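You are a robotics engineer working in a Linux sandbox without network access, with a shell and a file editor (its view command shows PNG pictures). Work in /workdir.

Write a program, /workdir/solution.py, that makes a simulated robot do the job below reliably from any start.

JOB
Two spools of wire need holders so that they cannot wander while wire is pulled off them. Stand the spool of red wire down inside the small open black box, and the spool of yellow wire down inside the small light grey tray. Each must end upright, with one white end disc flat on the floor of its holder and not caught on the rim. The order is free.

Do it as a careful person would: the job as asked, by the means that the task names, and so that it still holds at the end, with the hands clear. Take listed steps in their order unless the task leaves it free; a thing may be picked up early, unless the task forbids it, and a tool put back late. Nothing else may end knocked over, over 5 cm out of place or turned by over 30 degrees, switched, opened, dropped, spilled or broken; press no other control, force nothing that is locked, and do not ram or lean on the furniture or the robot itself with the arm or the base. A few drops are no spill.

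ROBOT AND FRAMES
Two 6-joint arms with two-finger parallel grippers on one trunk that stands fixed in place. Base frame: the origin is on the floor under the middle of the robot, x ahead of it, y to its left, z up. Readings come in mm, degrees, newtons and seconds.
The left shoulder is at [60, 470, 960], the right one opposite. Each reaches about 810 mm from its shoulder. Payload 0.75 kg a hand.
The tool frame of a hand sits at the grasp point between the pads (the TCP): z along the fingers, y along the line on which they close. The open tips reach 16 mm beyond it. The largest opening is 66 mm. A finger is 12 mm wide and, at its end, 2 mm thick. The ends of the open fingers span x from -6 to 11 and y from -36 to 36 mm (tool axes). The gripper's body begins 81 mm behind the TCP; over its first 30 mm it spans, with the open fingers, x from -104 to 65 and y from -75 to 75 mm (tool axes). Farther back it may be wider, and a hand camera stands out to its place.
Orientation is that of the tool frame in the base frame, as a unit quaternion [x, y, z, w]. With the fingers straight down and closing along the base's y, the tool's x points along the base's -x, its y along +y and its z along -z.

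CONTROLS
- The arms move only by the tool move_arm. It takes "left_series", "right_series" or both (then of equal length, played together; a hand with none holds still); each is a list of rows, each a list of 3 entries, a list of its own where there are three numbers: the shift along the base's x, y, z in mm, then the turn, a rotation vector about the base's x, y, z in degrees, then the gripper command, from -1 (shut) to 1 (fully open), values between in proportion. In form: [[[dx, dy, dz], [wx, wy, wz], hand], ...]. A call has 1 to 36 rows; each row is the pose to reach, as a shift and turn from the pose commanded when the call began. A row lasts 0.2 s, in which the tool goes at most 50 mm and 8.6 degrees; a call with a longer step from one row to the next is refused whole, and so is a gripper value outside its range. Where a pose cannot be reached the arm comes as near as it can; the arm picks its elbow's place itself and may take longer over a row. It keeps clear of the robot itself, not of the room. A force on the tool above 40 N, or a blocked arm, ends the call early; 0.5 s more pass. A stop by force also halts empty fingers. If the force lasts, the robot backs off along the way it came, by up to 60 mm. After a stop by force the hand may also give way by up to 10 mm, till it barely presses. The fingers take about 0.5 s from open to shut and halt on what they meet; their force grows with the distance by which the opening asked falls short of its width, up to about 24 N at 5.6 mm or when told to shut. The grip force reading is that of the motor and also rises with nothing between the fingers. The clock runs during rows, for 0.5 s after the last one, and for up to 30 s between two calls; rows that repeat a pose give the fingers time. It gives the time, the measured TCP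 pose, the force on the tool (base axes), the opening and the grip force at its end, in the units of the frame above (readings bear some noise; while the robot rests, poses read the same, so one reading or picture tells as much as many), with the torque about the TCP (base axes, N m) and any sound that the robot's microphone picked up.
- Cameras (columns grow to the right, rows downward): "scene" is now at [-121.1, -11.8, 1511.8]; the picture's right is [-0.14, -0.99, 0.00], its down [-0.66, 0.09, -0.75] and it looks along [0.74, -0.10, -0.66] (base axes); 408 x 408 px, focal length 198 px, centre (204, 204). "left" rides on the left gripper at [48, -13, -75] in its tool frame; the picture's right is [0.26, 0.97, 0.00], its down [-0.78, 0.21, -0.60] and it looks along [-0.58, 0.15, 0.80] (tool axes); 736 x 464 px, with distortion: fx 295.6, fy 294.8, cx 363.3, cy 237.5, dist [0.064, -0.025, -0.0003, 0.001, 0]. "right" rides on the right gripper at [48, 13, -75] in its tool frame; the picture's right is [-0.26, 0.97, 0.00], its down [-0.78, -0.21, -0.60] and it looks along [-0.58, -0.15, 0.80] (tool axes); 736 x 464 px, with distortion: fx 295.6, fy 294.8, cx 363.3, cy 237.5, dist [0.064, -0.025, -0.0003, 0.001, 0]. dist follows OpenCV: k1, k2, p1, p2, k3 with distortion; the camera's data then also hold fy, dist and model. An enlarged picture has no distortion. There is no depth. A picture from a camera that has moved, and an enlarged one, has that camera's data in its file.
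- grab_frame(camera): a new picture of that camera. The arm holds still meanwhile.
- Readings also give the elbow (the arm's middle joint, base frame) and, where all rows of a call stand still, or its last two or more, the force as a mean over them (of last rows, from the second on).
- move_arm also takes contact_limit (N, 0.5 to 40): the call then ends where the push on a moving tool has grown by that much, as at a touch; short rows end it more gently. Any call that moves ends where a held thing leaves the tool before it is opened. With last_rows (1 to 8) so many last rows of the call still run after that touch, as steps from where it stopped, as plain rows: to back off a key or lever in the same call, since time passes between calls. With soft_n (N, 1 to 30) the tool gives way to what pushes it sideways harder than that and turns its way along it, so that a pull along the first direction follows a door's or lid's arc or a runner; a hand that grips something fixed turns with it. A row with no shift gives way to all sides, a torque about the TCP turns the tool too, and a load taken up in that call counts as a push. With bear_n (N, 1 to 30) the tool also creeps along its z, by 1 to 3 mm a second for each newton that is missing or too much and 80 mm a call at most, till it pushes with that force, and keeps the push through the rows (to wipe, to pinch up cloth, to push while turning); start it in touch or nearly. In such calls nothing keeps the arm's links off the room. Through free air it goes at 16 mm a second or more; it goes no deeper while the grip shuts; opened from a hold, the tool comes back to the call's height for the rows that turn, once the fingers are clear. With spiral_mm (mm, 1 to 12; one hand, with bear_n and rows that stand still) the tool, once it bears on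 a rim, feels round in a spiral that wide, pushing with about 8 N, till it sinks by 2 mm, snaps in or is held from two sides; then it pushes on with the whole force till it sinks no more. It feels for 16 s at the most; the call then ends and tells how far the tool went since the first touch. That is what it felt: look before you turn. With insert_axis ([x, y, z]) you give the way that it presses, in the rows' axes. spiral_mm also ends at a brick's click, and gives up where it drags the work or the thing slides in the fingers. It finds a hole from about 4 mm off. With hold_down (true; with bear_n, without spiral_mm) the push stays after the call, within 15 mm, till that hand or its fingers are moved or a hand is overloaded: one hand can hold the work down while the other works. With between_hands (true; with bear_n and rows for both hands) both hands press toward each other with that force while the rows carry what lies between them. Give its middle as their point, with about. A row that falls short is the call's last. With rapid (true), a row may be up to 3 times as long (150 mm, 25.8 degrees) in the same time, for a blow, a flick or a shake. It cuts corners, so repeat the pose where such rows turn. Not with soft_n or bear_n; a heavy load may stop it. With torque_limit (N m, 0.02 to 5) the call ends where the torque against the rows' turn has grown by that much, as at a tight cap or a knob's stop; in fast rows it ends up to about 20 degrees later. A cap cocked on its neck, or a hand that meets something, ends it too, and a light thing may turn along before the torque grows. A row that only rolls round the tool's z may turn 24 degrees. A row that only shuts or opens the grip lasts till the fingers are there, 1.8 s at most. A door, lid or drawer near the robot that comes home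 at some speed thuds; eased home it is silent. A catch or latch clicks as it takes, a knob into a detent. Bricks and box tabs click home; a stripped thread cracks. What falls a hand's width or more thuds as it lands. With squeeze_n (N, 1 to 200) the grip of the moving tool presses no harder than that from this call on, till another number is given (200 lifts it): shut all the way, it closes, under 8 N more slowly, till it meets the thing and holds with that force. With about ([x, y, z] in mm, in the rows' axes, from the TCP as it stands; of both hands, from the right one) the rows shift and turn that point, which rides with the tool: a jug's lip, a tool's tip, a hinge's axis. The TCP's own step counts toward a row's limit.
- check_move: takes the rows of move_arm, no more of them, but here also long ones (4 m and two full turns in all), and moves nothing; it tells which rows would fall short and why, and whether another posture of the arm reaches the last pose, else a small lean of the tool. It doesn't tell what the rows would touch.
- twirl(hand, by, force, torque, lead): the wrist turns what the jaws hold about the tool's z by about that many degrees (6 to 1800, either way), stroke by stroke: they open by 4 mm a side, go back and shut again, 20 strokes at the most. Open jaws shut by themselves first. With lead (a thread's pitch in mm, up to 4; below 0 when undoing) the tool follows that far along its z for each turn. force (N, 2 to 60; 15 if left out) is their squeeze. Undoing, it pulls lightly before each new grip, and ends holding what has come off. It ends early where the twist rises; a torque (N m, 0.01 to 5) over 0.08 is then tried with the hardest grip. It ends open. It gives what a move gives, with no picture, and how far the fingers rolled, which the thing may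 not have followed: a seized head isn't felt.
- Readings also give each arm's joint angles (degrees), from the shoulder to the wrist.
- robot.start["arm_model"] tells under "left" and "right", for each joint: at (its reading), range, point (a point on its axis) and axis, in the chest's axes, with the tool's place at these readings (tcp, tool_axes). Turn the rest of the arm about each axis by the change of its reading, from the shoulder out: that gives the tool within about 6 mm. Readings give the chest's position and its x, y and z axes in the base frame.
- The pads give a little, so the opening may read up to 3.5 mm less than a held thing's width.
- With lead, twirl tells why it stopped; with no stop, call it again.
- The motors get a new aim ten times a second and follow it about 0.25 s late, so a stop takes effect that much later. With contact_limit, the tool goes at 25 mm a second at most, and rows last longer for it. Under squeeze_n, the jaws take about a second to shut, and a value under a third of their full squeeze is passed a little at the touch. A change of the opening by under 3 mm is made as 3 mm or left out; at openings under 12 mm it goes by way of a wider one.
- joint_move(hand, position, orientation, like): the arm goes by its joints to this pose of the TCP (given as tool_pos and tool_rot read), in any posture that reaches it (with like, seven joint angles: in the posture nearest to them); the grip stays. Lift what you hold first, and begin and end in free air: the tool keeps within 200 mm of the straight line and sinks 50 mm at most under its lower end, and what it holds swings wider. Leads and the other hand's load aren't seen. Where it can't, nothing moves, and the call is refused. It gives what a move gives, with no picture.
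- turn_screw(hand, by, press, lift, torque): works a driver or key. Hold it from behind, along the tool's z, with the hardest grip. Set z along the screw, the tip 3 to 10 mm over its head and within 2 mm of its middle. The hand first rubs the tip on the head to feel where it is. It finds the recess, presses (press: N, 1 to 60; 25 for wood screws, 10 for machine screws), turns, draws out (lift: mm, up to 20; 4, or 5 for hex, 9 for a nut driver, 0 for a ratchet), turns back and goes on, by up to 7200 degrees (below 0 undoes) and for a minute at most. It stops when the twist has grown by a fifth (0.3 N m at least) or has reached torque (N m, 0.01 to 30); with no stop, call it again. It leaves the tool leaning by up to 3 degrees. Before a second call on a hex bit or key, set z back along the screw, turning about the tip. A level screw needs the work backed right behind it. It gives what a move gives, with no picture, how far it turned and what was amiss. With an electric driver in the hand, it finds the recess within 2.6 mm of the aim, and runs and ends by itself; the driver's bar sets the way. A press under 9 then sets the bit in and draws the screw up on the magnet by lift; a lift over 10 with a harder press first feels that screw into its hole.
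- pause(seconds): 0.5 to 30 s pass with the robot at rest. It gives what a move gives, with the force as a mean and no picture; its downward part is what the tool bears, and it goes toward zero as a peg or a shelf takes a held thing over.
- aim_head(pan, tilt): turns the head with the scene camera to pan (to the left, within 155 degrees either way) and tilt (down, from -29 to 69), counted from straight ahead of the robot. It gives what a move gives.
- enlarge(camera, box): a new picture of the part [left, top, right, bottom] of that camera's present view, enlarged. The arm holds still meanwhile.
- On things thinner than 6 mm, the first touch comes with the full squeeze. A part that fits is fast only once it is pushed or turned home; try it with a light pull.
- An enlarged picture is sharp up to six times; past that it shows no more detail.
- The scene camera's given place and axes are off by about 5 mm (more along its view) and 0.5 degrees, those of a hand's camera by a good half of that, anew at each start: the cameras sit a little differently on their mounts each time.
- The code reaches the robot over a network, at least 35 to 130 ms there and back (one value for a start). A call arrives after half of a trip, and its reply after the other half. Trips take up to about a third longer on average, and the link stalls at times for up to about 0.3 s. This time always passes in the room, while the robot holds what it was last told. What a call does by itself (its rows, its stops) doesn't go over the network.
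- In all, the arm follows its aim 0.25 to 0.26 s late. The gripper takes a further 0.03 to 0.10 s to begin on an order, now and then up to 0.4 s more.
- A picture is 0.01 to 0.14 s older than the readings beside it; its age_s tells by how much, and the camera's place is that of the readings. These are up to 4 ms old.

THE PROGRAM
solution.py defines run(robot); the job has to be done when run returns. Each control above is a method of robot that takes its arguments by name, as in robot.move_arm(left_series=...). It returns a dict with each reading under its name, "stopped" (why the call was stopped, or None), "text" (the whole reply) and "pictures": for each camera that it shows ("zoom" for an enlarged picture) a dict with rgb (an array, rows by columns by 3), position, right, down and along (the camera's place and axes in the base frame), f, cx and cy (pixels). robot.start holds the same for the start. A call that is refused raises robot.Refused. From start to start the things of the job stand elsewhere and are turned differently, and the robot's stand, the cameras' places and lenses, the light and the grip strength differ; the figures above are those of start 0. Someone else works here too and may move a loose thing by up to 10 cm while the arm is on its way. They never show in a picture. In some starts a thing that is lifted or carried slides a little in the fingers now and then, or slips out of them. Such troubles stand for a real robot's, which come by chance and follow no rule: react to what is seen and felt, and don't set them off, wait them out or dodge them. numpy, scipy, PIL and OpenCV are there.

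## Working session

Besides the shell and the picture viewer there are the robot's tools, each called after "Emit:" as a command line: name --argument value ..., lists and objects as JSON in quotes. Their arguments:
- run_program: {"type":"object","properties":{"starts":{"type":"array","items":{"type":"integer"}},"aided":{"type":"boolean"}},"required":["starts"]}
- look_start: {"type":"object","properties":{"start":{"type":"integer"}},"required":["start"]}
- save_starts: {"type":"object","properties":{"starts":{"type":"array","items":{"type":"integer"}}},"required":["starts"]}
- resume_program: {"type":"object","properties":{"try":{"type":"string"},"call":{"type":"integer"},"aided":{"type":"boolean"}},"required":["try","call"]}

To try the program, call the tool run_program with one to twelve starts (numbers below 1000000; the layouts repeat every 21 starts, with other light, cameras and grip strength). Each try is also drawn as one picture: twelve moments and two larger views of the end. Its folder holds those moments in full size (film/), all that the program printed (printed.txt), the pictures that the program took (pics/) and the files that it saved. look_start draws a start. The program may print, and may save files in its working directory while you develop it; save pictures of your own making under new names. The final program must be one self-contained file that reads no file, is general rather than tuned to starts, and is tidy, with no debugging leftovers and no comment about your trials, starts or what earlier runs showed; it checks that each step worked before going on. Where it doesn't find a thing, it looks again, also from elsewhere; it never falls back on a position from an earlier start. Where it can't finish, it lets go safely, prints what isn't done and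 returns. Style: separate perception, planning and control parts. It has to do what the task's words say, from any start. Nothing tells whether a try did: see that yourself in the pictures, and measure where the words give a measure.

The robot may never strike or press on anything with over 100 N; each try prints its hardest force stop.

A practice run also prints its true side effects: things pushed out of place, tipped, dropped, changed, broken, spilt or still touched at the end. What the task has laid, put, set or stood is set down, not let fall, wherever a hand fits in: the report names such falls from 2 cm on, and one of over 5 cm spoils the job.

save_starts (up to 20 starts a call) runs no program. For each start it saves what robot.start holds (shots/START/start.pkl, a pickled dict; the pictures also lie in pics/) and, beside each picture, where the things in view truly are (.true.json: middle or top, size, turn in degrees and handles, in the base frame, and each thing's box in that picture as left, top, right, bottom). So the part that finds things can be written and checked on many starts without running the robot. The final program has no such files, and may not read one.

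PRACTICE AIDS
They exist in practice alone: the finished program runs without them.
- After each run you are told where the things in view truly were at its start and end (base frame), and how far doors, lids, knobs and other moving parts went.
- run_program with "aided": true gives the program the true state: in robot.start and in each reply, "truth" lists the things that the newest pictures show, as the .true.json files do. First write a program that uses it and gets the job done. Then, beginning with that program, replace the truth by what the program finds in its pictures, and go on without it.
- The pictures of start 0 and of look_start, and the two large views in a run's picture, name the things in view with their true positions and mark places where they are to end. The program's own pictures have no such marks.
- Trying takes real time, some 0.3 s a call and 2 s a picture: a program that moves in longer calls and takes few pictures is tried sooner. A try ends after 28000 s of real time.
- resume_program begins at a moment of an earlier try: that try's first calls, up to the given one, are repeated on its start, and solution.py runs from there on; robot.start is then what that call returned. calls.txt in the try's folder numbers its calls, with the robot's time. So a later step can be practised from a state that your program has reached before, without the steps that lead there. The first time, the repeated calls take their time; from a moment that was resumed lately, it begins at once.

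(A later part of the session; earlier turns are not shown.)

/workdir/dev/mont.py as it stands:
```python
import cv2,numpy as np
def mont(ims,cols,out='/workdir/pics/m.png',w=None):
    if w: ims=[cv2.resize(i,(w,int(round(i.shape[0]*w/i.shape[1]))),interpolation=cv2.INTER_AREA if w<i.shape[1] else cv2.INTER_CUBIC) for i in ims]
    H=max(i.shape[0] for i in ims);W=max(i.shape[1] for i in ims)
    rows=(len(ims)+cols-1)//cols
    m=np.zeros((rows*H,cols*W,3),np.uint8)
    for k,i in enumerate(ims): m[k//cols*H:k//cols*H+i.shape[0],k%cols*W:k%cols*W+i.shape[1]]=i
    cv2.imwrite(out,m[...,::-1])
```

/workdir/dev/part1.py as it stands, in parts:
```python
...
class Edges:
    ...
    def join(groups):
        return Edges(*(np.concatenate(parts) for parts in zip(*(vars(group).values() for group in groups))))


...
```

```bash
cd /workdir; cat dev/part3.py; cat dev/part4.py
```

```text
from part2 import *
#---

# =============================================================================
# Control
# =============================================================================

OPEN, SHUT = 1.0, -1.0


class Setback(Exception):
    """A step did not work; the job is taken up again from a new look at the bench."""


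class Friction:
    """Learns how far each joint's command must lead it: a sag, plus a band in the way that it moves."""
    BAND = np.array([0.15, 1.15, 0.4, 0.08, 0.22, 0.15])
    NOISE = np.array([0.05, 0.08, 0.17, 0.1, 0.2, 0.12])
    SAG_PER_METRE = np.array([0.0, -4.0, -4.0, 0.0, 2.0, 0.0])

    def __init__(self):
        self.state = np.stack([np.zeros(6), self.BAND], axis=1)
        self.cover = np.array([np.diag([0.5 ** 2, (0.1 * band) ** 2]) for band in self.BAND])

    def lead(self, ways, reach):
        return self.state[:, 0] + self.SAG_PER_METRE * (reach - 300) / 1000 + ways * self.state[:, 1]

    def doubt(self, distance):
        """The longer a move, the more the sag may have changed."""
        self.cover[:, 0, 0] += (self.NOISE * (1 + min(distance / 60, 4))) ** 2
        self.cover[:, 1, 1] += (0.015 * self.BAND) ** 2

    def learn(self, lead, ways, reach):
        """Kalman update from the lead that a move ended with."""
        effect = np.stack([np.ones(6), ways], axis=1)
        link = np.einsum("jab,jb->ja", self.cover, effect)
        gain = link / ((link * effect).sum(1) + self.NOISE ** 2)[:, None] * np.abs(ways)[:, None]
        self.state += gain * (lead - self.lead(ways, reach))[:, None]
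        self.state[:, 1] = np.clip(self.state[:, 1], 0.4 * self.BAND, 1.8 * self.BAND)
        self.cover -= gain[:, :, None] * link[:, None, :]


class Hand:
    """One arm with its gripper and camera. Its poses are readings, set right by what the camera saw."""
    MAX_ROWS = 36

    def __init__(self, robot, side):
        self.robot, self.side = robot, side
        self.arm = Arm(robot.start, side)
        self.friction = Friction()
        self.skew, self.offset = np.eye(3), np.zeros(3)
        self.grip, self.held = OPEN, None
        self._read(robot.start)
        self._anchor()
        self.mount = self.reading.inverse() @ View(robot.start["pictures"][side]).camera
        self.calibration = 0.0

    def _read(self, reply):
        rot = Rotation.from_quat(reply[f"{self.side}_tool_rot"]).as_matrix()
        self.reading = Pose(rot, np.array(reply[f"{self.side}_tool_pos"], float))
        self.gap = reply[f"{self.side}_finger_gap"]
        coarse = np.array(reply[f"{self.side}_joint angles"])[Arm.JOINTS]
        tool, jacobian = self.arm.forward(coarse)
        self.joints = coarse + np.linalg.solve(jacobian.T @ jacobian + np.eye(6),
                                               jacobian.T @ tool.step_to(self.reading))

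    def _reach(self, joints):
        return self.arm.distance(self.arm.forward(joints)[0].apply(self.arm.wrist))

    def _lead(self, joints):
        return self.friction.lead(self.ways, self._reach(joints))

    def _anchor(self):
        """Take it that the arm is told to be where it rests."""
        self.ways = np.zeros(6)
        self.command = self.joints + self._lead(self.joints)
        self.friction.doubt(np.inf)

    @property
    def pose(self):
        return Pose(self.skew @ self.reading.rot, self.reading.pos + self.offset)

    def _as_read(self, pose, point):
        return self.arm.within_reach(Pose(self.skew.T @ pose.rot, pose.pos - self.offset), point)

    def _send(self, commands):
        """Play joint commands as rows."""
        while commands:
            origin = last = self.arm.forward(self.command)[0]
            rows = []
            while commands and len(rows) < self.MAX_ROWS:
                tool = self.arm.forward(commands[0])[0]
                step = last.step_to(tool)
                if np.linalg.norm(step[:3]) > 47 or np.linalg.norm(step[3:]) > 8.2:
                    commands.insert(0, (self.command + commands[0]) / 2)
                    continue
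                self.command, last = commands.pop(0), tool
                row = origin.step_to(tool)
                rows.append([row[:3].tolist(), row[3:].tolist(), self.grip])
            reply = self.robot.move_arm(**{f"{self.side}_series": rows})
            self._read(reply)
            lag = last.step_to(self.reading)
            if reply["stopped"] or np.linalg.norm(lag[:3]) > 60 or np.linalg.norm(lag[3:]) > 15:
                self._anchor()
                raise Setback(reply["stopped"] or "the arm fell short")

    def _follow(self, path, free):
        """Lead the joints along a path, each command running ahead by what friction takes."""
        start, commands = self.reading, []
        for before, after in zip([self.joints] + path, path):
            self.ways = np.where(np.abs(after - before) > 0.004, np.sign(after - before), self.ways)
            commands.append(after + self._lead(after))
        self._send(commands + commands[-1:])
        if free:
            self.friction.doubt(np.linalg.norm(self.reading.pos - start.pos))
            self.friction.learn(self.command - self.joints, self.ways, self._reach(self.joints))

    def travel(self, pose, point=GRIP_POINT, pace=25.0):
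        """Take a point of the tool along a straight line, easing in and out."""
        goal = self._as_read(pose, point)
        start, end = self.joints, self.arm.inverse(goal)
        begin, finish = self.reading.apply(point), goal.apply(point)
        count = 2 + int(1.5 * max(np.linalg.norm(finish - begin) / pace, np.abs(end - start).max() / 6))
        path = []
        for share in np.arange(1, count + 1) / count:
            share = share * share * (3 - 2 * share)
            rot = self.arm.forward(start + share * (end - start))[0].rot
            tool = tool_at(begin + share * (finish - begin), rot, point)
            path.append(self.arm.inverse(self.arm.within_reach(tool, point)))
        self._follow(path, free=True)

    def nudge(self, pose, point=GRIP_POINT, free=True):
        """A short step that puts a point of the tool before its turn and spares a joint a slight reversal."""
        goal = self._as_read(pose, point)
        jacobian = self.arm.forward(self.joints, point)[1]
        error = np.r_[goal.apply(point) - self.reading.apply(point), self.reading.step_to(goal)[3:]]
        weights = np.array([10.0, 10.0, 5.0, 1.0, 1.0, 0.5])
        damping = np.full(6, 0.15)
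        for _ in range(3):
            step = np.linalg.solve(jacobian.T * weights @ jacobian + np.diag(damping), jacobian.T * weights @ error)
            damping[(step * self.ways < 0) & (np.abs(step) < 0.25 * Friction.BAND)] = 1e6
        count = 3 + int(np.linalg.norm(error[:3]) / 7)
        shares = np.r_[0.05, np.arange(1, count + 1) / count]
        self._follow([self.joints + share * step for share in shares], free)

    def go(self, pose, point=GRIP_POINT):
        step = self.pose.step_to(pose)
        if np.linalg.norm(step[:3]) > 30 or np.linalg.norm(step[3:]) > 8:
            self.travel(pose, point, pace=15.0)
        else:
            self.nudge(pose, point)

    def set_grip(self, grip):
        self.grip, self.held = grip, None
        self._send([self.command] * 3)

    def look(self):
        """A picture from the hand's camera, with the fingers blanked out."""
        view = View(self.robot.grab_frame(camera=self.side)["pictures"][self.side])
        view.camera = self.pose @ self.mount
        if self.calibration < 0.95 and self.grip == OPEN:
            self._calibrate(view)
        view.hide(self.pose, Fingers(self.gap).hulls())
        return view

    def _calibrate(self, view):
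        """Find where the camera really sits, from where it sees the fingers."""
        fit = fit_model(view, Fingers(self.gap), self.pose, [3, 3, 3, 0.1, 0.1, 0.1], 5)
        if fit.good(max(0.7, self.calibration)):
            self.mount = fit.pose.inverse() @ view.camera
            self.calibration = fit.support
            view.camera = self.pose @ self.mount

    def level_by(self, seen, height):
        """Set the hand's pose right by a thing known to stand level at that height. Returns the thing's pose."""
        fix = turn_onto(seen.axis, UP)
        place = self.pose.pos + fix @ (seen.pos - self.pose.pos)
        rise = (height - place[2]) * UP
        self.skew, self.offset = fix @ self.skew, self.offset + rise
        return Pose(fix @ seen.rot, place + rise)

    def park(self):
        """Up and out to the side, clear of the things and of the head camera's view."""
        if self.pose.pos[2] < BENCH_Z + 90:
            self.travel(Pose(self.pose.rot, np.r_[self.pose.pos[:2], BENCH_Z + 120]))
        place = np.array([250.0, 380.0 * np.sign(self.arm.shoulder[1]), BENCH_Z + 250])
        if np.linalg.norm(self.pose.pos - place) > 40:
            self.travel(Pose(tool_turn(0.0, 0.0), place), pace=40.0)


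class Lookout:
    """Looks over the bench with the head camera, and with the hand cameras for what that misses."""

    def __init__(self, robot, hands):
        self.robot, self.hands = robot, hands
        robot.aim_head(pan=0, tilt=52)
        self.wide = View(robot.grab_frame(camera="scene")["pictures"]["scene"])

    def zoom(self, centre, half=155.0):
        size = min(half * self.wide.scale(centre), len(self.wide.rgb) / 2)
        pixel = np.clip(self.wide.project(centre), size, len(self.wide.rgb) - size)
        box = np.r_[pixel - size, pixel + size].tolist()
        return View(self.robot.enlarge(camera="scene", box=box)["pictures"]["zoom"])

    def overview(self):
        return self.zoom(np.array([450.0, 0.0, BENCH_Z]), 430.0)

    def _further_views(self):
        """Closer and wider looks from the head, then looks from each hand. Each with a way to see closer."""
        for centre in grid([330.0, 560.0], [0.0, 330.0, -330.0], [BENCH_Z]):
            yield self.zoom(centre, 250.0), self.zoom
        for hand in self.hands:
            for x, y in ((300.0, 100.0), (450.0, 130.0), (380.0, 400.0)):
                place = np.array([x, y * np.sign(hand.arm.shoulder[1]), BENCH_Z + 180])
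                hand.travel(Pose(tool_turn(0.0, -10.0), place), pace=35.0)
                view = hand.look()
                yield view, lambda _, view=view: view
            hand.park()

    def survey(self, colours):
        """The scene, looked at from more places till it shows the things of these colours."""
        view = self.overview()
        scene = Scene({}, {}, [], free_places(view))
        read_view(scene, view, self.zoom)
        views = self._further_views()
        while not all(scene.shows(colour) for colour in colours) and (further := next(views, None)):
            read_view(scene, *further)
        for hand in self.hands:
            hand.park()
        return scene


def read_view(scene, view, closer):
    """Add to the scene what it lacks and this view shows. `closer` gives a closer view of a point."""
    standing = find_standing(view)
    for colour, model in SPOOLS.items():
        seeds = [pose.pos for pose in standing if model.wire_share(view, pose) > 0.6]
        seeds += spots(view, view.wire[colour], BENCH_Z + 25, 4)
        for seed in seeds:
            if colour not in scene.spools and (pose := find_spool(closer(seed), model, seed)):
                scene.spools[colour] = pose
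    for pose in standing:
        if all(np.linalg.norm(pose.pos - known.pos) > 45 for known in scene.other_spools(None)):
            scene.others.append(pose)
    spools = standing + [pose for pose in scene.spools.values() if pose.tilt > 1]
    for pose in spools:
        view.hide(pose, Spool.hulls(1.5))
    for colour, holder in HOLDERS.items():
        if colour not in scene.holders and (pose := find_holder(view, holder, spools)):
            scene.holders[colour] = pose
from part3 import *
#---

# =============================================================================
# The job
# =============================================================================

ROUNDS = 14
FOOT = np.array([0.0, 0.0, -Spool.HALF])
STANDOFFS = (80.0, 28.0, 9.0, 0.0)


def measure_spool(hand, view, model, pose, known):
    """The pose of a loose spool near `pose`, in the hand's picture."""
    fit = fit_model(view, model, pose, [2, 2, 2, 1.5, 1.5, 1.5], 3) if known else None
    if not (fit and fit.good(0.55)):
        shifts = square(33, 3, (-24.0, -12.0, 0.0, 12.0)) @ hand.pose.rot.T
        guess, likeness = search(view, model, [pose], shifts)
        fit = fit_model(view, model, guess, [20, 20, 20, 6, 6, 6], 5)
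        note('search', likeness)
        if likeness < 0.45:
            note('fit', view, model, None, pose)
            raise Setback("the spool is not where it was")
    note('fit', view, model, fit, pose)
    if not fit.good(0.5) or model.wire_share(view, fit.pose) < 0.2:
        raise Setback("the spool is not where it was")
    return fit.pose


def measure_holder(view, holder, pose, known):
    """The pose of a holder near `pose`, in the hand's picture."""
    level = Pose.level([*pose.pos[:2], BENCH_Z + holder.height], pose.yaw)
    fit = fit_model(view, holder, pose, [3, 3, 1, 1, 1, 2], 3, prior=level) if known else None
    if not (fit and fit.good()):
        guess, likeness = search(view, holder, [level.spun(angle) for angle in range(-12, 13, 4)], square(33, 3))
        fit = fit_model(view, holder, guess, [10, 10, 1, 1, 1, 5], 5)
        note('search', likeness)
        if likeness < 0.4 or not fit.good():
            note('fit', view, holder, None, pose)
            raise Setback(f"the {holder.name} is not where it was")
    note('fit', view, holder, fit, level)
    return fit.pose


def check_grip(hand, model):
    """Look how the spool now sits in the fingers. Returns the view with the spool blanked out."""
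    view, expected = hand.look(), hand.pose @ hand.held
    fit = fit_model(view, model, expected, [3, 3, 3, 3, 3, 3], 4)
    if not fit.good(0.7):
        pivoted = [hand.pose @ tool_at(GRIP_POINT, turn([0.0, angle, 0.0])) @ hand.held for angle in range(-40, 41, 8)]
        shifts = grid(np.arange(-12.0, 13, 3), [0.0], np.arange(-9.0, 16, 3)) @ hand.pose.rot.T
        fit = fit_model(view, model, search(view, model, pivoted, shifts)[0], [5, 5, 5, 6, 6, 6], 4)
    note('held', view, model, fit, expected)
    if not fit.good(0.55):
        raise Setback("the spool has slipped")
    hand.held = hand.pose.inverse() @ fit.pose
    view.hide(fit.pose, Spool.hulls(1.5))
    return view


def pick(hand, plan):
    """Bring the fingers round the spool by sight, step by step, and shut them."""
    spool, stage = plan.spool, 0
    hand.travel(backed(spool @ plan.grip.tool, STANDOFFS[0]), pace=35.0)
    for step in range(18):
        spool = measure_spool(hand, hand.look(), SPOOLS[plan.colour], spool, known=step > 0)
        if plan.spool.tilt < 1 and spool.tilt < 10 and abs(spool.pos[2] - plan.spool.pos[2]) < 10:
            spool = hand.level_by(spool, plan.spool.pos[2])
        goal = spool @ plan.grip.tool
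        miss = np.abs(backed(goal, STANDOFFS[stage]).local(hand.pose.apply(GRIP_POINT)) - GRIP_POINT)
        note('pick miss', STANDOFFS[stage], miss, 'turn', hand.pose.step_to(goal)[3:])
        if STANDOFFS[stage] == 0 and np.all(miss < [3.5, 2.5, 2.5]):
            break
        if stage == 0 or (miss[0] < 4.5 and miss[1] < 2.5):
            stage = min(stage + 1, len(STANDOFFS) - 1)
        elif miss[0] > 12 or miss[1] > 8:
            stage = 1
        hand.go(backed(goal, STANDOFFS[stage]))
    else:
        raise Setback("the fingers did not come round the spool")
    held = hand.pose.inverse() @ spool
    hand.set_grip(SHUT)
    note('gap', hand.gap)
    if abs(hand.gap - plan.grip.width + 1) > 4:
        raise Setback("the fingers did not shut on the spool")
    hand.held = held


def underside(hand):
    """The point under the held spool's middle, at the height of its lowest point."""
    spool = hand.pose @ hand.held
    return spool.pos - Spool.hang(spool.rot) * UP


def lift(hand, height):
    for _ in range(2):
        missing = height - underside(hand)[2]
        if missing > 5:
            hand.go(hand.pose.shifted(missing * UP))


def carry(hand, rot, place, height):
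    hand.travel(resting(rot, hand.held, np.r_[place[:2], height]), hand.held.pos, pace=22.0)


def touch_down(hand, rest):
    """Lower the spool till the arm lags behind its command. Returns how far above `rest` that was."""
    point = hand.held.pos
    hand.go(rest.shifted(5 * UP), point)
    for depth in (3.0, 7.0, 11.0, 15.0):
        hand.nudge(rest.shifted(-depth * UP), point, free=False)
        above = hand.pose.apply(point)[2] - rest.apply(point)[2]
        note('touch', depth, above)
        if above + depth > 2.5:
            break
    return above


def release(hand):
    hand.set_grip(OPEN)
    hand.travel(backed(hand.pose, 55.0), pace=14.0)


def upright(rot, held):
    """The tool's turn near this one that has the held spool upright."""
    return turn_onto(rot @ held.axis, UP) @ rot


def lower_into(hand, plan):
    """Centre the spool over its holder by sight, and lower it onto the holder's floor."""
    holder, pose, model = plan.holder, plan.goal, SPOOLS[plan.colour]
    for step in range(20):
        pose = measure_holder(check_grip(hand, model), holder, pose, known=step > 0)
        spool = pose.inverse() @ hand.pose @ hand.held
        lowest = spool.pos[2] - Spool.hang(spool.rot)
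        room = (holder.play - np.abs(spool.apply(FOOT)[:2])).min()
        rot = upright(plan.rot, hand.held)
        note('place', spool.apply(FOOT), spool.tilt, room, hand.held.pos, hand.gap)
        if not np.isfinite(pose_cost(hand.arm, resting(rot, hand.held, pose.pos), pose.pos[None] * 0, 0.0)):
            note('awkward')
        if lowest < -3.5 and room > -2:
            break
        if lowest > 10:
            height = 6.0
        else:
            height = -8.0 if room > 1.3 and spool.tilt < 4 else 4.0
        hand.go(resting(rot, hand.held, pose.pos + height * UP), hand.held.apply(FOOT))
    else:
        raise Setback(f"the spool did not go into the {holder.name}")
    if touch_down(hand, resting(rot, hand.held, pose.pos - holder.depth * UP)) > 8:
        raise Setback(f"the spool stuck in the {holder.name}")
    return pose


def check_seat(hand, plan, spool, pose):
    view = hand.look()
    spool = measure_spool(hand, view, SPOOLS[plan.colour], spool, known=True)
    view.hide(spool, Spool.hulls(1.5))
    pose = measure_holder(view, plan.holder, pose, known=True)
    note('seated', (pose.inverse() @ spool).apply(FOOT), (pose.inverse() @ spool).tilt)
    if not plan.holder.seats(pose, spool, slack=5.0):
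        raise Setback(f"the spool is not flat in the {plan.holder.name}")


def move_spool(hand, plan):
    pick(hand, plan)
    height = carry_height(plan.obstacles, plan.spool.pos, plan.goal.pos)
    lift(hand, height)
    check_grip(hand, SPOOLS[plan.colour])
    if plan.holder:
        carry(hand, upright(plan.rot, hand.held), plan.goal.pos, height)
        pose = lower_into(hand, plan)
        spool = hand.pose @ hand.held
        release(hand)
        check_seat(hand, plan, spool, pose)
    else:
        carry(hand, plan.rot, plan.goal.pos, height)
        check_grip(hand, SPOOLS[plan.colour])
        touch_down(hand, resting(plan.rot, hand.held, plan.goal.pos))
        release(hand)


def let_go(hand, plan, lookout):
    """After a setback: set down on a free place what the hand still holds, and draw back with open fingers."""
    if hand.held and hand.gap > 20:
        places = bench_places(free_places(lookout.overview()), hand.pose.pos, [hand.arm], 1)
        place = places[0] if places else np.r_[plan.spool.pos[:2], BENCH_Z]
        height = carry_height(plan.obstacles, hand.pose.pos, place)
        lift(hand, height)
        rot = upright(plan.rot, hand.held) if plan.holder else plan.rot
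        carry(hand, rot, place, height)
        touch_down(hand, resting(rot, hand.held, place))
    elif hand.held:
        hand.held = None
        hand.travel(hand.pose.shifted(40 * UP))
    release(hand)


def attempt(label, step, *arguments):
    """Run a step; tell whether it worked."""
    try:
        step(*arguments)
    except Setback as setback:
        print(f"{label}: {setback}")
        return False
    return True


def run(robot):
    hands = {side: Hand(robot, side) for side in ("left", "right")}
    lookout = Lookout(robot, list(hands.values()))
    arms = [hand.arm for hand in hands.values()]
    wanted, placed = list(HOLDERS), set()
    for round_number in range(ROUNDS + 1):
        for hand in hands.values():
            attempt("parking", hand.park)
        scene = lookout.survey(wanted)
        note('scene', {k: (p.pos, round(p.tilt)) for k, p in scene.spools.items()}, {k: (p.pos, round(p.yaw)) for k, p in scene.holders.items()})
        placed = {colour for colour in placed if scene.seated(colour)}
        wanted = [colour for colour in wanted if scene.shows(colour)]
        plans = (plan_job(arms, scene, colour) for colour in wanted if colour not in placed)
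        plan = next(filter(None, plans), None) if round_number < ROUNDS else None
        if not plan:
            break
        note('plan', plan.colour, plan.side, bool(plan.holder), plan.goal.pos, 'lean', plan.grip.lean, 'gc', plan.grip.cost, 'cost', plan.cost)
        hand = hands[plan.side]
        if not attempt(f"{plan.colour} spool", move_spool, hand, plan):
            any(attempt("letting go", let_go, hand, plan, lookout) for _ in range(3))
            wanted.sort(key=lambda colour: colour == plan.colour)
        elif plan.holder:
            placed.add(plan.colour)
    for colour, holder in HOLDERS.items():
        print(f"{colour} spool in the {holder.name}: {'done' if colour in placed else 'NOT done'}")
```

```bash
cd /workdir; cat dev/devtrace.py; cat dev/wrapper.py; cat dev/lg.sh; cat dev/ovm.py; cat dev/replay.py; ls runs/009_start1; cat runs/009_start1/printed.txt | head
```

```text
"""dev wrapper: logs calls, fits and overlays"""
import sys,pickle,os,time,traceback
sys.path.insert(0,'/workdir/dev')
import numpy as np,cv2
np.set_printoptions(suppress=True,linewidth=250,precision=1)
def attach(M,robot):
    from viz import draw
    os.makedirs('ov',exist_ok=True)
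    f=open('log.txt','w');st={'n':0,'t':0,'views':{}};recs=[]
    pickle.dump(robot.start,open('start.pkl','wb'))
    def say(*a): print(f"[{st['n']} {st['t']}]",*a,file=f,flush=True)
    class R:
        Refused=robot.Refused;start=robot.start
        def __getattr__(s,name):
            def call(**kw):
                o=getattr(robot,name)(**kw);st['n']+=1;st['t']=o.get('t',st['t'])
                extra=[l for l in o['text'].split('\n') if not l.startswith(('left_','right_','chest','head','t:','left joints','right joints','taken')) and 'times; it has' not in l]
                if o.get('stopped') or extra: say('!!',name,extra)
                if name=='enlarge' and 'truth' in o and kw['box'][2]-kw['box'][0]>150:
                    say('TRUTH',[(t['name'][:3]+t['name'][-3:],t['centre'],t.get('tilt'),t['yaw']) for t in o['truth'] if 'centre' in t and t['name'] in('red wire spool','yellow wire spool','antistatic box','offcut tray')])
                recs.append((name,kw,{k:v for k,v in o.items() if k!='pictures'}))
                return o
            return call
    def note(*a):
        if len(a)==5 and isinstance(a[1],M.View):
            tag,view,model,fit,prior=a
            if fit is None: say(tag,'NONE');items=[(model,prior,(255,0,0))]
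            else:
                say(tag,type(model).__name__,'sup %.2f n %d'%(fit.support,fit.count),'d',prior.step_to(fit.pose),'sd',fit.spread);items=[(model,fit.pose,(0,255,0) if fit.good() else (255,0,0))]
            if st['views'].get('v') is not view: st['views']={'v':view,'items':[]}
            st['views']['items']+=items
            hand=view.rgb.shape[1]>500
            cv2.imwrite(f"ov/{st['n']:03d}.jpg",draw(view,st['views']['items'],k=1.5 if hand else 3,crop=(130,0,600,330) if hand else (86,122,322,286))[...,::-1])
        else: say(*[round(float(x),2) if isinstance(x,float) else x for x in a])
    M.HOOK[0]=note
    H=M.Hand;fo=H._follow
    def follow(self,path,free,*a,**k):
        j0=self.joints;r='STOP'
        try: fo(self,path,free,*a,**k);r=''
        finally:
            e=self.arm.forward(path[-1])[0].step_to(self.reading)
            say('  move',self.side,len(path),'to',self.reading.pos,'err',e,'dq',np.array2string(path[-1]-j0,precision=2),'qerr',np.array2string(self.joints-path[-1],precision=2),'band',np.array2string(self.friction.state[:,1],precision=2),'gap',self.gap,r)
    H._follow=follow
    return R(),say,recs
def run_traced(M,robot):
    r,say,recs=attach(M,robot)
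    try: M.run(r)
    except Exception:
        say(traceback.format_exc());raise
    finally: pickle.dump(recs,open('recs.pkl','wb'))
import sys
sys.path.insert(0,'/workdir/dev')
import devtrace, part4
def run(robot): devtrace.run_traced(part4,robot)
#!/bin/bash
# usage: lg.sh run from to
awk -v a=${2:-0} -v b=${3:-9999} '{n=substr($1,2)+0; if(n>=a && n<=b) print}' /workdir/runs/$1/log.txt | sed -e 's/ dq \[.*\] gap/ gap/' -e 's/ sd \[.*//' -e 's/  */ /g' | cut -c1-${4:-200}
import sys,glob,cv2
from mont import mont
run=sys.argv[1];sel=sys.argv[2:]
fs=sorted(glob.glob(f'/workdir/runs/{run}/ov/*.jpg'))
if sel: fs=[f for f in fs if str(int(f[-7:-4])) in sel]
ims=[]
for f in fs:
    im=cv2.imread(f)[...,::-1].copy();cv2.putText(im,f[-7:-4],(5,25),0,0.9,(255,255,0),2);ims.append(im)
n=len(ims);cols=1 if n==1 else 2 if n<=4 else 3 if n<=9 else 4
mont(ims,cols,w=min(900,1600//cols))
import pickle,glob,json,cv2,numpy as np,re,os
def load(run):
    d=f'/workdir/runs/{run}';recs=pickle.load(open(d+'/recs.pkl','rb'))
    fs=[f for f in sorted(glob.glob(d+'/pics/*.png')) if not os.path.basename(f).startswith('000')]
    def pic(f):
        p=json.load(open(f[:-4]+'.json'));p['rgb']=cv2.imread(f)[...,::-1].copy();return p
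    k=0
    for n,kw,o in recs:
        o['pictures']={}
        if n in('grab_frame','enlarge'):
            cam='zoom' if n=='enlarge' else kw['camera'];assert fs[k].endswith(cam+'.png'),(fs[k],cam)
            o['pictures'][cam]=pic(fs[k]);k+=1
    if os.path.exists(d+'/start.pkl'): start=pickle.load(open(d+'/start.pkl','rb'))
    else: start=pickle.load(open(f"/workdir/shots/{run.split('start')[1]}/start.pkl",'rb'))
    return start,recs
class Fake:
    class Refused(Exception): pass
    def __init__(s,run): s.start,s.recs=load(run);s.n=0
    def __getattr__(s,name):
        def call(**kw):
            n,_,o=s.recs[s.n];assert n==name,(s.n,n,name);s.n+=1;return o
        return call
calls.txt
film
film.png
log.txt
ov
pics
printed.txt
recs.pkl
solution.py
start.pkl
yellow spool: stopped in row 7 (right hand): the held thing left the tool; the commanded pose is now the measured one
red spool in the black box: done
yellow spool in the grey tray: done
```

```bash
cd /workdir; cut -c1-210 runs/009_start25/log.txt | head -170
```

```text
[3 5.1]   move left 15 to [ 248.2  382.3 1006.5] err [-1.8  2.3 -3.5  0.2  0.6 -0.1] dq [-26.42 -43.81  53.48  -0.1  -10.39 -26.31] qerr [-0.39  0.04  0.65  0.03 -0.03 -0.5 ] band [0.15 1.15 0.4  0.08 0.22 0.15
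[4 8.3]   move right 12 to [ 248.4 -382.  1007.3] err [-1.6 -2.  -2.7  0.1  0.2 -0. ] dq [-15.79 -37.48  42.96  -0.13  -5.99 -15.76] qerr [-0.47 -0.27  0.71  0.17 -0.28 -0.49] band [0.15 1.14 0.4  0.08 0.22 0.1
[5 8.3] TRUTH [('redool', [358.0, 163.0, 779.0], 0, -74.0), ('yelool', [314.0, -173.0, 779.0], 0, -38.0), ('antbox', [364.0, 45.0, 775.0], 0, 23.0), ('offray', [444.0, -82.0, 770.0], 0, 1.0)]
[6 8.3] spool Spool sup 1.00 n 155 d [ 2.  -0.2 -0.   0.  -0.6 12.9] sd [0.1 0.1 0.  0.4 0.4 1.5]
[6 8.3]   likeness 0.98 wire 0.98 tilt 0.64
[7 8.3] spool Spool sup 1.00 n 153 d [ 0.5  0.1 -0.  -0.4 -1.  13.4] sd [0.1 0.1 0.  0.4 0.4 1.6]
[7 8.3]   likeness 0.98 wire 0.98 tilt 1.08
[7 8.3] scene {'red': (array([361.7, 168.5, 779. ]), 0), 'yellow': (array([ 321.4, -172.9,  779. ]), 0)} {'red': (array([368.6,  48.7, 790. ]), 24), 'yellow': (array([451.8, -79.4, 780. ]), 2)}
[7 8.3] plan red left True [368.6  48.7 790. ] lean 0 gc 0.0 cost 0.88
[8 14.8]   move left 14 to [363.7 163.6 879.4] err [-0.3 -2.9 -0.6 -0.   0.3  0.4] dq [ 20.01  48.73 -30.24  -0.04 -19.14 -21.88] qerr [ 0.21  0.45 -0.6   0.21  0.31  0.51] band [0.15 1.1  0.4  0.08 0.22 0.15] 
[9 14.8] search 0.98
[9 14.8] fit Spool sup 1.00 n 126 d [-0.8  3.2  1.1  2.8 -0.2 -0. ] sd [0.1 0.1 0.3 0.3 0.4 6. ]
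[9 14.8] pick miss 80.0 [1.6 0.4 1.5] turn [ 2.8 -0.5 -0.4]
[10 17.2]   move left 7 to [361.4 164.8 827.3] err [-1.4 -0.1 -1.5 -0.1  0.2 -0.3] dq [ 1.03  5.63  1.81 -2.7  -5.71  2.12] qerr [ 0.06  0.04  0.29  0.18 -0.3  -0.36] band [0.15 1.1  0.39 0.08 0.22 0.15] gap 65
[11 17.2] fit Spool sup 1.00 n 127 d [-0.4 -1.5  0.4 -0.1  0.1  0. ] sd [0.1 0.1 0.2 0.2 0.2 1.5]
[11 17.2] pick miss 28.0 [1.6 0.3 2. ] turn [-0.  -0.1  0.3]
[12 19.3]   move left 6 to [362.9 162.8 811.2] err [ 0.7 -1.   1.  -0.2 -0.3 -0.3] dq [ 0.01  2.19  0.09 -0.04 -2.09  0.36] qerr [ 0.05 -0.1  -0.06 -0.08 -0.15 -0.16] band [0.15 1.1  0.39 0.08 0.22 0.15] gap 65
[13 19.3] fit Spool sup 1.00 n 130 d [ 0.  -0.3  0.1 -0.   0.   0. ] sd [0.1 0.1 0.1 0.2 0.2 1.5]
[13 19.3] pick miss 9.0 [0.6 0.  0.8] turn [0.  0.1 0.3]
[14 21.2]   move left 5 to [362.9 164.  800.9] err [ 0.5  0.7 -0.5  0.   0.2  0.3] dq [-0.05  1.17  0.21  0.1  -1.11  0.23] qerr [-0.18  0.13 -0.12  0.2   0.16 -0.  ] band [0.14 1.1  0.39 0.08 0.22 0.15] gap 65
[15 21.2] fit Spool sup 0.99 n 123 d [-0.2 -0.1 -0.2  0.1  0.2  0. ] sd [0.1 0.1 0.1 0.2 0.2 1.5]
[15 21.2] pick miss 0.0 [0.2 1.1 0.2] turn [-0.1 -0.2 -0.3]
[16 22.6] gap 54.9
[17 24.7] !! move_arm ['stopped in row 5 (left hand): the held thing left the tool; the commanded pose is now the measured one']
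[17 24.7]   move left 6 to [363.3 162.3 843.7] err [ 0.3 -1.7 -3.3  0.1 -0.1 -0.3] dq [ 0.03 -5.03 -1.85  0.09  6.88 -0.22] qerr [ 0.19  0.52 -0.16 -0.18 -0.4   0.07] band [0.14 1.1  0.39 0.08 0.22 0.15] gap 0.
[18 26.2]   move left 4 to [362.9 164.  881.7] err [-0.4  1.7 -2.   0.4  0.3  0.4] dq [ 0.   -3.67 -2.59  0.11  6.25 -0.29] qerr [-0.09  0.19  0.14 -0.07  0.15  0.31] band [0.14 1.11 0.39 0.08 0.22 0.15] gap 0.
[20 30.1]   move left 7 to [362.5 162.5 939.1] err [-0.3 -0.4  0.6  0.1 -0.  -0.1] dq [ 0.03 -3.84 -5.25  0.1   9.03 -0.38] qerr [ 0.12 -0.02 -0.08 -0.11  0.1   0.04] band [0.14 1.11 0.39 0.08 0.22 0.15] gap 65
[21 33.5]   move left 13 to [ 248.6  383.3 1007.3] err [-1.4  3.3 -3.8 -0.1  0.   0.2] dq [-18.84 -45.3   36.9   -0.21   7.54  23.  ] qerr [-0.73 -0.48  1.09  0.1  -0.69 -0.55] band [0.13 1.11 0.39 0.08 0.22 0.
[22 33.5] TRUTH [('redool', [358.0, 163.0, 779.0], 0, -72.0), ('yelool', [314.0, -173.0, 779.0], 0, -38.0), ('antbox', [364.0, 45.0, 775.0], 0, 23.0), ('offray', [444.0, -82.0, 770.0], 0, 1.0)]
[23 33.5] spool Spool sup 1.00 n 156 d [ 2.  -0.1 -0.  -0.  -0.7 12.5] sd [0.1 0.1 0.  0.4 0.4 1.6]
[23 33.5]   likeness 0.98 wire 0.98 tilt 0.69
[24 33.5] spool Spool sup 1.00 n 153 d [ 0.6  0.1 -0.  -0.4 -1.  13.4] sd [0.1 0.1 0.  0.4 0.4 1.5]
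[24 33.5]   likeness 0.98 wire 0.98 tilt 1.08
[24 33.5] scene {'red': (array([361.9, 169. , 779. ]), 0), 'yellow': (array([ 321.4, -172.9,  779. ]), 0)} {'red': (array([368.5,  48.7, 790. ]), 24), 'yellow': (array([451.8, -79.4, 780. ]), 2)}
[24 33.5] plan yellow right True [451.8 -79.4 780. ] lean 0 gc 0.0 cost 0.21
[25 39.5]   move right 12 to [ 323.1 -168.4  876.2] err [-0.3  2.2 -3.8 -0.2  0.5 -0.2] dq [ 23.79  43.98 -22.34  -0.19 -21.8  -24.2 ] qerr [ 0.12  0.91 -0.56  0.28  0.19  0.2 ] band [0.15 1.04 0.4  0.08 0.22 0
[26 39.5] search 0.98
[26 39.5] fit Spool sup 0.98 n 123 d [-14.2  -1.6   1.4   1.8   2.9   0. ] sd [0.1 0.1 0.3 0.5 0.3 6. ]
[26 39.5] pick miss 80.0 [11.1  2.2  4.7] turn [2.1 2.4 0.2]
[27 41.7]   move right 6 to [ 313.5 -174.1  828. ] err [-0.6  1.2 -0.9 -0.3  0.2  0.3] dq [-1.29  3.5   5.47  4.1  -8.78 -4.17] qerr [ 0.23  0.37 -0.4  -0.15  0.39  0.07] band [0.16 1.03 0.41 0.08 0.22 0.15] ga
[28 41.7] fit Spool sup 1.00 n 124 d [ 1.6  0.3  0.4 -0.2 -0.4  0. ] sd [0.1 0.1 0.2 0.2 0.2 1.5]
[28 41.7] pick miss 28.0 [0.8 1.9 1.3] turn [ 0.1 -0.6 -0.3]
[29 43.8]   move right 6 to [ 316.2 -176.3  809.6] err [ 1.  -1.2 -0.8 -0.1 -0.1 -0.2] dq [-0.13  2.22  0.59 -0.21 -2.85  0.06] qerr [-0.24  0.05  0.1   0.02 -0.17 -0.06] band [0.15 1.02 0.4  0.08 0.22 0.15] ga
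[30 43.8] fit Spool sup 0.98 n 129 d [ 0.7 -0.1 -0.2 -0.2 -0.2 -0. ] sd [0.1 0.1 0.1 0.2 0.2 1.5]
[30 43.8] pick miss 9.0 [1.  1.1 0.5] turn [ 0.1 -0.4  0.1]
[31 45.6]   move right 5 to [ 315.6 -174.8  801.4] err [-0.4  0.   0.3  0.2 -0.  -0.1] dq [ 0.25  1.15  0.15 -0.12 -1.48  0.09] qerr [-0.02 -0.15  0.2   0.2  -0.22 -0.06] band [0.16 1.03 0.4  0.08 0.22 0.15] ga
[32 45.6] fit Spool sup 0.98 n 122 d [ 0.1 -0.1  0.1  0.1  0.   0. ] sd [0.1 0.1 0.1 0.2 0.2 1.5]
[32 45.6] pick miss 0.0 [0.3 0.5 0.2] turn [-0.1 -0.2  0.1]
[33 47.1] gap 55.3
[34 49.1]   move right 6 to [ 314.8 -174.8  844.5] err [-0.5  0.1 -1.  -0.1 -0.1  0.4] dq [ 0.   -5.45 -1.77 -0.4   7.23  0.64] qerr [ 0.08  0.08  0.1  -0.05 -0.17 -0.33] band [0.15 1.05 0.41 0.08 0.22 0.15] ga
[35 49.1] held Spool sup 0.85 n 95 d [-0.3  0.3  0.5 -0.   0.2 -0. ] sd [0.1 0.1 0.1 0.2 0.2 3. ]
[36 53.0]   move right 15 to [455.1 -76.  851.2] err [ 1.5  1.5  6.3  0.1 -0.4 -0.2] dq [ -3.81  30.28 -54.41  -0.7   23.98   4.29] qerr [ 0.08 -0.1  -1.04 -0.21  0.81  0.3 ] band [0.16 1.06 0.4  0.08 0.22 0.15
[37 53.0] held Spool sup 0.82 n 92 d [ 0.1  0.1 -0.6  0.5 -0.1  0. ] sd [0.1 0.1 0.2 0.3 0.2 3. ]
[37 53.0] search 0.55
[37 53.0] fit Holder sup 1.00 n 54 d [-8.4 -6.2  0.   0.3  0.6 -0.7] sd [0.1 0.1 0.3 0.9 0.6 0.2]
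[37 53.0] place [10.2  8.  29.7] 1.17 -2.94 [ 2.4 -0.1 21.3] 55.2
[38 55.3]   move right 7 to [445.3 -83.4 828.5] err [-0.2  0.1  0.7  0.1  0.   0.1] dq [ 0.17  0.54  3.61 -0.07 -1.75 -0.18] qerr [-0.01 -0.19  0.23  0.08 -0.17 -0.16] band [0.16 1.06 0.4  0.08 0.22 0.15] gap 5
[39 55.3] held Spool sup 0.90 n 101 d [ 0.1 -0.1 -0.1 -0.6 -0.2  0. ] sd [0.1 0.1 0.2 0.2 0.2 3. ]
[39 55.3] fit Holder sup 1.00 n 52 d [ 0.   0.   0.2  0.2  0.4 -0.3] sd [0.1 0.2 0.6 1.  0.8 0.2]
[39 55.3] place [-0.6 -0.8  6.8] 1.94 4.34 [ 2.4 -0.3 21.4] 55.2
[40 57.4]   move right 6 to [444.5 -83.9 809.4] err [-1.  -0.6 -4.4 -0.4  0.1 -0. ] dq [-0.15  0.64  1.69  0.42 -2.94 -0.17] qerr [ 0.09  0.34  0.23 -0.15 -0.26  0.16] band [0.16 1.06 0.4  0.08 0.22 0.15] gap 5
[41 57.4] held Spool sup 0.92 n 102 d [-0.   0.   0.1  0.1 -0.1 -0. ] sd [0.1 0.1 0.1 0.2 0.2 3. ]
[41 57.4] fit Holder sup 0.98 n 57 d [ 0.4 -0.1 -0.1  0.1  0.6 -0.1] sd [0.1 0.1 0.4 0.9 0.4 0.1]
[41 57.4] place [ -1.6  -0.8 -11.9] 1.23 4.3 [ 2.5 -0.3 21.3] 55.2
[42 59.1]   move right 4 to [444.4 -84.2 806.6] err [-1.3 -0.5 -1.8 -0.3  0.5  0.1] dq [-0.13 -0.32  0.82  0.17 -1.26 -0.22] qerr [ 0.01  0.29 -0.18  0.13  0.42 -0.05] band [0.16 1.13 0.4  0.08 0.22 0.15] gap 5
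[43 60.7]   move right 4 to [446.5 -83.3 803.5] err [ 0.8  0.5  3.1  0.2 -0.1  0.1] dq [-0.03  0.32  0.62 -0.05 -1.54 -0.12] qerr [-0.04 -0.36  0.06  0.06 -0.05 -0.11] band [0.16 1.13 0.4  0.08 0.22 0.15] gap 5
[43 60.7] touch 3.0 0.14
[45 64.2]   move right 7 to [447.6 -82.7 859.1] err [ 0.8  0.7  1.7  0.1  0.  -0.3] dq [-0.03 -3.86 -3.55 -0.12  7.45  0.42] qerr [-0.05  0.02 -0.37  0.12  0.19  0.19] band [0.16 1.13 0.39 0.08 0.22 0.15] gap 6
[46 64.2] fit Spool sup 0.91 n 115 d [-1.3  0.8  0.6  1.1  0.1 -0. ] sd [0.1 0.1 0.3 0.4 0.3 1.5]
[46 64.2] fit Holder sup 1.00 n 102 d [-0.9  0.5  0.   0.4  0.7  0.3] sd [0.1 0.1 0.2 0.5 0.4 0.1]
[46 64.2] seated [  0.5   1.  -17.5] 0.74
[47 69.1]   move right 20 to [ 247.6 -383.4 1005.3] err [-2.4 -3.4 -5.9 -0.1 -0.5 -0.1] dq [-20.65 -73.05  69.07  -0.96   4.57  21.57] qerr [-0.39 -0.83  1.73 -0.22 -1.3  -0.29] band [0.16 1.13 0.38 0.08 0.22 0
[48 69.1] TRUTH [('redool', [358.0, 163.0, 779.0], 0, -72.0), ('yelool', [444.0, -81.0, 781.0], 0, -42.0), ('antbox', [364.0, 45.0, 775.0], 0, 23.0), ('offray', [444.0, -82.0, 770.0], 0, 1.0)]
[49 69.1] spool Spool sup 1.00 n 156 d [ 2.  -0.1 -0.  -0.  -0.7 12.5] sd [0.1 0.1 0.  0.4 0.4 1.6]
[49 69.1]   likeness 0.98 wire 0.98 tilt 0.68
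[50 69.1] spool Spool sup 0.93 n 148 d [ 0.7 -1.8 -0.  -0.2 -1.7 10.8] sd [0.2 0.1 0.  0.4 0.4 1.9]
[50 69.1]   likeness 0.92 wire 0.98 tilt 1.75
[50 69.1] scene {'red': (array([361.8, 169. , 779. ]), 0), 'yellow': (array([455.3, -78.5, 779. ]), 0)} {'red': (array([368.6,  48.7, 790. ]), 24), 'yellow': (array([451.5, -79.3, 780. ]), 2)}
[50 69.1] plan red left True [368.6  48.7 790. ] lean 0 gc 0.0 cost 0.87
[51 75.6]   move left 14 to [362.7 161.5 880.4] err [-1.4 -5.5 -0.7  0.1  0.2 -0.1] dq [ 18.88  49.41 -31.76   0.25 -16.87 -22.75] qerr [ 0.59  0.65 -0.91  0.12  0.42  0.41] band [0.13 1.05 0.38 0.08 0.22 0.15]
[52 75.6] search 0.98
[52 75.6] fit Spool sup 1.00 n 127 d [ 0.1 -1.6  0.7  0.  -0.3 -0. ] sd [0.1 0.1 0.3 0.3 0.3 6. ]
[52 75.6] pick miss 80.0 [1.8 3.6 1.4] turn [-0.  -0.4  0.1]
[53 78.0]   move left 7 to [364.4 165.  830.4] err [ 0.7 -0.3  0.6 -0.  -0.  -0.2] dq [-0.31  4.34  3.85 -0.52 -8.49  0.32] qerr [-0.04  0.01 -0.16  0.03  0.09 -0.3 ] band [0.13 1.05 0.39 0.08 0.22 0.16] gap 65
[54 78.0] fit Spool sup 1.00 n 125 d [-1.2 -1.1 -0.4 -0.   0.  -0. ] sd [0.1 0.1 0.2 0.2 0.2 1.5]
[54 78.0] pick miss 28.0 [0.9 1.8 1. ] turn [0.  0.1 0.2]
[55 80.0]   move left 6 to [362.  163.3 809.2] err [-0.2 -1.3 -1.2 -0.1 -0.1  0. ] dq [ 0.19  2.26  0.65  0.07 -2.44  0.37] qerr [ 0.13  0.18 -0.04  0.02 -0.27  0.18] band [0.12 1.05 0.39 0.08 0.22 0.16] gap 65
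[56 80.0] fit Spool sup 1.00 n 129 d [ 0.1 -0.8 -0.1 -0.1  0.2  0. ] sd [0.1 0.1 0.1 0.2 0.2 1.5]
[56 80.0] pick miss 9.0 [0.4 0.7 1.1] turn [-0.2 -0.1  0.1]
[57 81.9]   move left 5 to [362.8 164.2 800.8] err [ 0.1  0.6 -0.5  0.   0.2  0.2] dq [-0.12  0.95  0.16  0.02 -1.13  0.01] qerr [-0.13  0.09 -0.05  0.18  0.12  0.  ] band [0.12 1.04 0.39 0.08 0.22 0.16] gap 65
[58 81.9] fit Spool sup 0.99 n 121 d [-0.4 -0.1  0.   0.   0.1 -0. ] sd [0.1 0.1 0.1 0.2 0.2 1.5]
[58 81.9] pick miss 0.0 [0.2 0.8 0.5] turn [-0.1 -0.3 -0.3]
[59 83.4] gap 54.6
[60 85.3]   move left 6 to [363.1 165.9 846.5] err [ 0.2  1.6 -0.4  0.3  0.   0.1] dq [ 0.   -5.05 -1.83  0.16  6.87 -0.31] qerr [-0.11 -0.01  0.11 -0.15  0.1   0.05] band [0.11 1.04 0.39 0.08 0.22 0.16] gap 54
[61 85.3] held Spool sup 0.97 n 107 d [ 0.6  0.7  0.2  0.1  0.1 -0. ] sd [0.1 0.1 0.1 0.2 0.2 3. ]
[62 88.2]   move left 10 to [369.8  46.1 850.2] err [-0.8 -0.6  3.6 -0.1 -0.3 -0.1] dq [  8.27  17.44 -31.44   0.76  14.05   7.22] qerr [ 0.17 -0.41  0.04 -0.17  0.17  0.08] band [0.11 1.08 0.39 0.08 0.22 0.16]
[63 88.2] held Spool sup 0.99 n 109 d [ 0. -0.  0. -0. -0. -0.] sd [0.1 0.1 0.1 0.2 0.2 3. ]
[63 88.2] search 0.8
[63 88.2] fit Holder sup 0.99 n 71 d [-1.1 -0.5  0.4  0.2 -0.9 -4.5] sd [0.1 0.2 0.4 0.5 0.5 0.1]
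[63 88.2] place [ 0.7 -0.4 19.3] 0.63 2.15 [ 2.7  0.1 20.2] 54.5
[64 90.2]   move left 5 to [369.8  45.5 838.1] err [ 0.3 -0.8  1.2 -0.3 -0.2 -0.1] dq [-0.05  1.25  0.34  0.17 -1.13  0.04] qerr [ 0.02 -0.22  0.16  0.   -0.35 -0.01] band [0.11 1.09 0.38 0.08 0.21 0.16] gap 54
[65 90.2] held Spool sup 0.98 n 108 d [ 0.  -0.  -0.1 -0.   0.   0. ] sd [0.1 0.1 0.1 0.2 0.2 3. ]
[65 90.2] fit Holder sup 1.00 n 69 d [-0.4 -0.4  0.6  0.2 -0.6 -0.2] sd [0.1 0.2 0.4 0.5 0.6 0.1]
[65 90.2] place [ 0.6 -0.8  6.8] 0.72 1.83 [ 2.7  0.1 20.3] 54.5
[66 92.3]   move left 6 to [368.3  45.6 822.9] err [-0.8 -0.4 -0.4 -0.2 -0.2 -0.1] dq [ 0.05  1.34  0.5  -0.04 -1.4   0.16] qerr [ 0.09 -0.2   0.44  0.01 -0.51 -0.02] band [0.11 1.1  0.38 0.08 0.21 0.16] gap 54
[67 92.3] held Spool sup 0.99 n 109 d [ 0.  -0.  -0.  -0.  -0.1 -0. ] sd [0.1 0.1 0.1 0.2 0.2 3. ]
[67 92.3] fit Holder sup 0.98 n 64 d [-0.4 -0.2  0.7 -0.1 -0.8 -0. ] sd [0.2 0.2 0.6 0.5 0.9 0.1]
[67 92.3] place [-0.4 -0.1 -8.4] 0.62 2.53 [ 2.7  0.1 20.3] 54.5
[68 94.4]   move left 6 to [369.5  46.1 808.9] err [ 0.9  0.2  0.6 -0.2  0.1  0.2] dq [-0.07  1.48  0.17  0.06 -1.33  0.04] qerr [-0.15 -0.03 -0.07  0.16  0.04 -0.05] band [0.1  1.1  0.38 0.08 0.21 0.16] gap 54
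[69 96.1]   move left 5 to [369.8  45.5 804.2] err [ 1.1 -0.3  3.9 -0.2 -0.1  0.2] dq [ 0.17  0.77  0.3  -0.23 -1.02  0.11] qerr [-0.12 -0.29 -0.25  0.11  0.38 -0.  ] band [0.1  1.1  0.38 0.08 0.21 0.16] gap 54
[69 96.1] touch 3.0 0.87
[71 99.7]   move left 7 to [369.2  46.3 854.2] err [ 0.2  0.7 -0.8  0.1 -0.  -0.1] dq [-0.02 -4.23 -3.15  0.11  7.38 -0.27] qerr [-0.02  0.1  -0.03 -0.13  0.09 -0.11] band [0.1  1.11 0.38 0.08 0.21 0.16] gap 65
[72 99.7] fit Spool sup 1.00 n 125 d [ 1.2  0.7 -0.3 -0.1 -1.  -0. ] sd [0.1 0.1 0.2 0.3 0.2 1.5]
[72 99.7] fit Holder sup 0.99 n 107 d [ 0.9  0.8  0.3  0.2 -0.3  0.2] sd [0.1 0.2 0.3 0.5 0.4 0.1]
[72 99.7] seated [  1.3  -0.9 -27.1] 0.62
[73 104.4]   move left 19 to [ 248.1  382.4 1008.9] err [-1.9  2.4 -2.4 -0.1  0.2 -0. ] dq [-26.91 -69.74  61.6   -0.75   6.3   14.97] qerr [-0.53 -0.36  0.73  0.19 -0.2  -0.6 ] band [0.1  1.11 0.38 0.08 0.21 0
[74 104.4] TRUTH [('redool', [365.0, 45.0, 781.0], 0, -71.0), ('yelool', [444.0, -81.0, 781.0], 0, -42.0), ('antbox', [364.0, 45.0, 775.0], 0, 23.0), ('offray', [444.0, -82.0, 770.0], 0, 1.0)]
[75 104.4] spool Spool sup 0.99 n 153 d [ 2.2 -0.3 -0.  -0.4 -0.8 12.4] sd [0.2 0.1 0.  0.4 0.4 1.7]
[75 104.4]   likeness 0.97 wire 0.98 tilt 0.94
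[76 104.4] spool Spool sup 0.94 n 150 d [ 0.7 -1.8 -0.  -0.2 -1.6 10.9] sd [0.2 0.1 0.  0.4 0.4 1.9]
[76 104.4]   likeness 0.96 wire 0.98 tilt 1.63
[76 104.4] scene {'red': (array([372.1,  48.5, 779. ]), 0), 'yellow': (array([455.3, -78.5, 779. ]), 0)} {'red': (array([368.7,  48.7, 790. ]), 24), 'yellow': (array([451.6, -79.3, 780. ]), 2)}
```

```bash
cd /workdir/dev; cat > summ.py <<'E'
import sys,glob,re
for d in sorted(sum((glob.glob('/workdir/runs/'+a+'*') for a in sys.argv[1:]),[]),key=lambda s:(s.split('_')[0],len(s),s)):
    try: L=open(d+'/log.txt').read().split('\n')
    except: continue
    print('==',d.split('/')[-1],'end',L[-2][:12] if len(L)>1 else '')
    out=[];np_=0;npl=0;minroom=99;minsup={}
    for l in L:
        m=re.match(r'\[(\d+) [\d.]+\] (.*)',l)
        if not m:
            if l.strip(): out.append('   '+l[:160])
            continue
        n,t=m.groups();t=re.sub(' +',' ',t)
        if t.startswith('plan'): out.append(f'\n  {n} {t}');
        elif t.startswith('pick miss'): np_+=1
        elif t.startswith('gap'): out.append(f' | picks {np_} {t}');np_=0
        elif t.startswith('place'):
            npl+=1
        elif t.startswith('touch'):
            out.append(f' | pl {npl} {t}' if npl else f' {t}');npl=0
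        elif t.startswith('seated') or t.startswith('awkward'): out.append(' | '+t)
        elif t.startswith('!!'): out.append(f' | {n} '+t[:90])
        elif 'NONE' in t: out.append(f' | {n} {t}')
        m=re.match(r'(\w+) (\w+) sup ([\d.]+) n (\d+)',t)
        if m:
            k=m[1]+m[2];v=(float(m[3]),int(m[4]),n)
            minsup[k]=min(minsup.get(k,(9,)),v)
    print(''.join(out).lstrip('\n'));print('  minsup',minsup)
E
python3 summ.py 009
```

```text
== 009_start1 end [76 111.2] s
  7 plan red left True [504.1 224.8 790. ] lean 0 gc 0.0 cost 0.58 | picks 4 gap 55.1 | pl 3 touch 3.0 0.47 | seated [ 0.7 -1.4 -27.6] 0.51
  33 plan yellow right True [484.7 -78.3 780. ] lean 5 gc 0.0 cost 3.54 | picks 4 gap 55.1 | 43 !! move_arm ['stopped in row 7 (right hand): the held thing left the tool; the commanded p
  50 plan yellow right True [484.7 -78.3 780. ] lean 5 gc 0.0 cost 3.5 | picks 4 gap 55.1 | pl 3 touch 3.0 0.24 | seated [ 1. -0.5 -17.1] 0.4
  minsup {'spoolSpool': (0.83, 132, '76'), 'fitSpool': (0.84, 106, '35'), 'heldSpool': (0.95, 111, '63'), 'fitHolder': (0.9, 92, '72')}
== 009_start25 end [76 104.4] s
  7 plan red left True [368.6 48.7 790. ] lean 0 gc 0.0 cost 0.88 | picks 4 gap 54.9 | 17 !! move_arm ['stopped in row 5 (left hand): the held thing left the tool; the commanded po
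  24 plan yellow right True [451.8 -79.4 780. ] lean 0 gc 0.0 cost 0.21 | picks 4 gap 55.3 | pl 3 touch 3.0 0.14 | seated [ 0.5 1. -17.5] 0.74
  50 plan red left True [368.6 48.7 790. ] lean 0 gc 0.0 cost 0.87 | picks 4 gap 54.6 | pl 3 touch 3.0 0.87 | seated [ 1.3 -0.9 -27.1] 0.62
  minsup {'spoolSpool': (0.93, 148, '50'), 'fitSpool': (0.91, 115, '46'), 'heldSpool': (0.82, 92, '37'), 'fitHolder': (0.98, 57, '41')}
== 009_start30 end [66 88.5] sc
  7 plan red left True [440.4 101. 790. ] lean 0 gc 0.0 cost 1.05 | picks 5 gap 54.7 | pl 3 touch 3.0 0.25 | seated [ 0. 0.9 -27.5] 0.49
  36 plan yellow right True [ 474. -166.6 780. ] lean 0 gc 0.0 cost 0.13 | picks 4 gap 54.4 | pl 4 touch 3.0 1.03 | seated [ -0.1 -1.7 -17.3] 0.35
  minsup {'spoolSpool': (0.78, 123, '65'), 'fitSpool': (0.8, 103, '9'), 'heldSpool': (0.89, 101, '48'), 'fitHolder': (0.9, 66, '52')}
```

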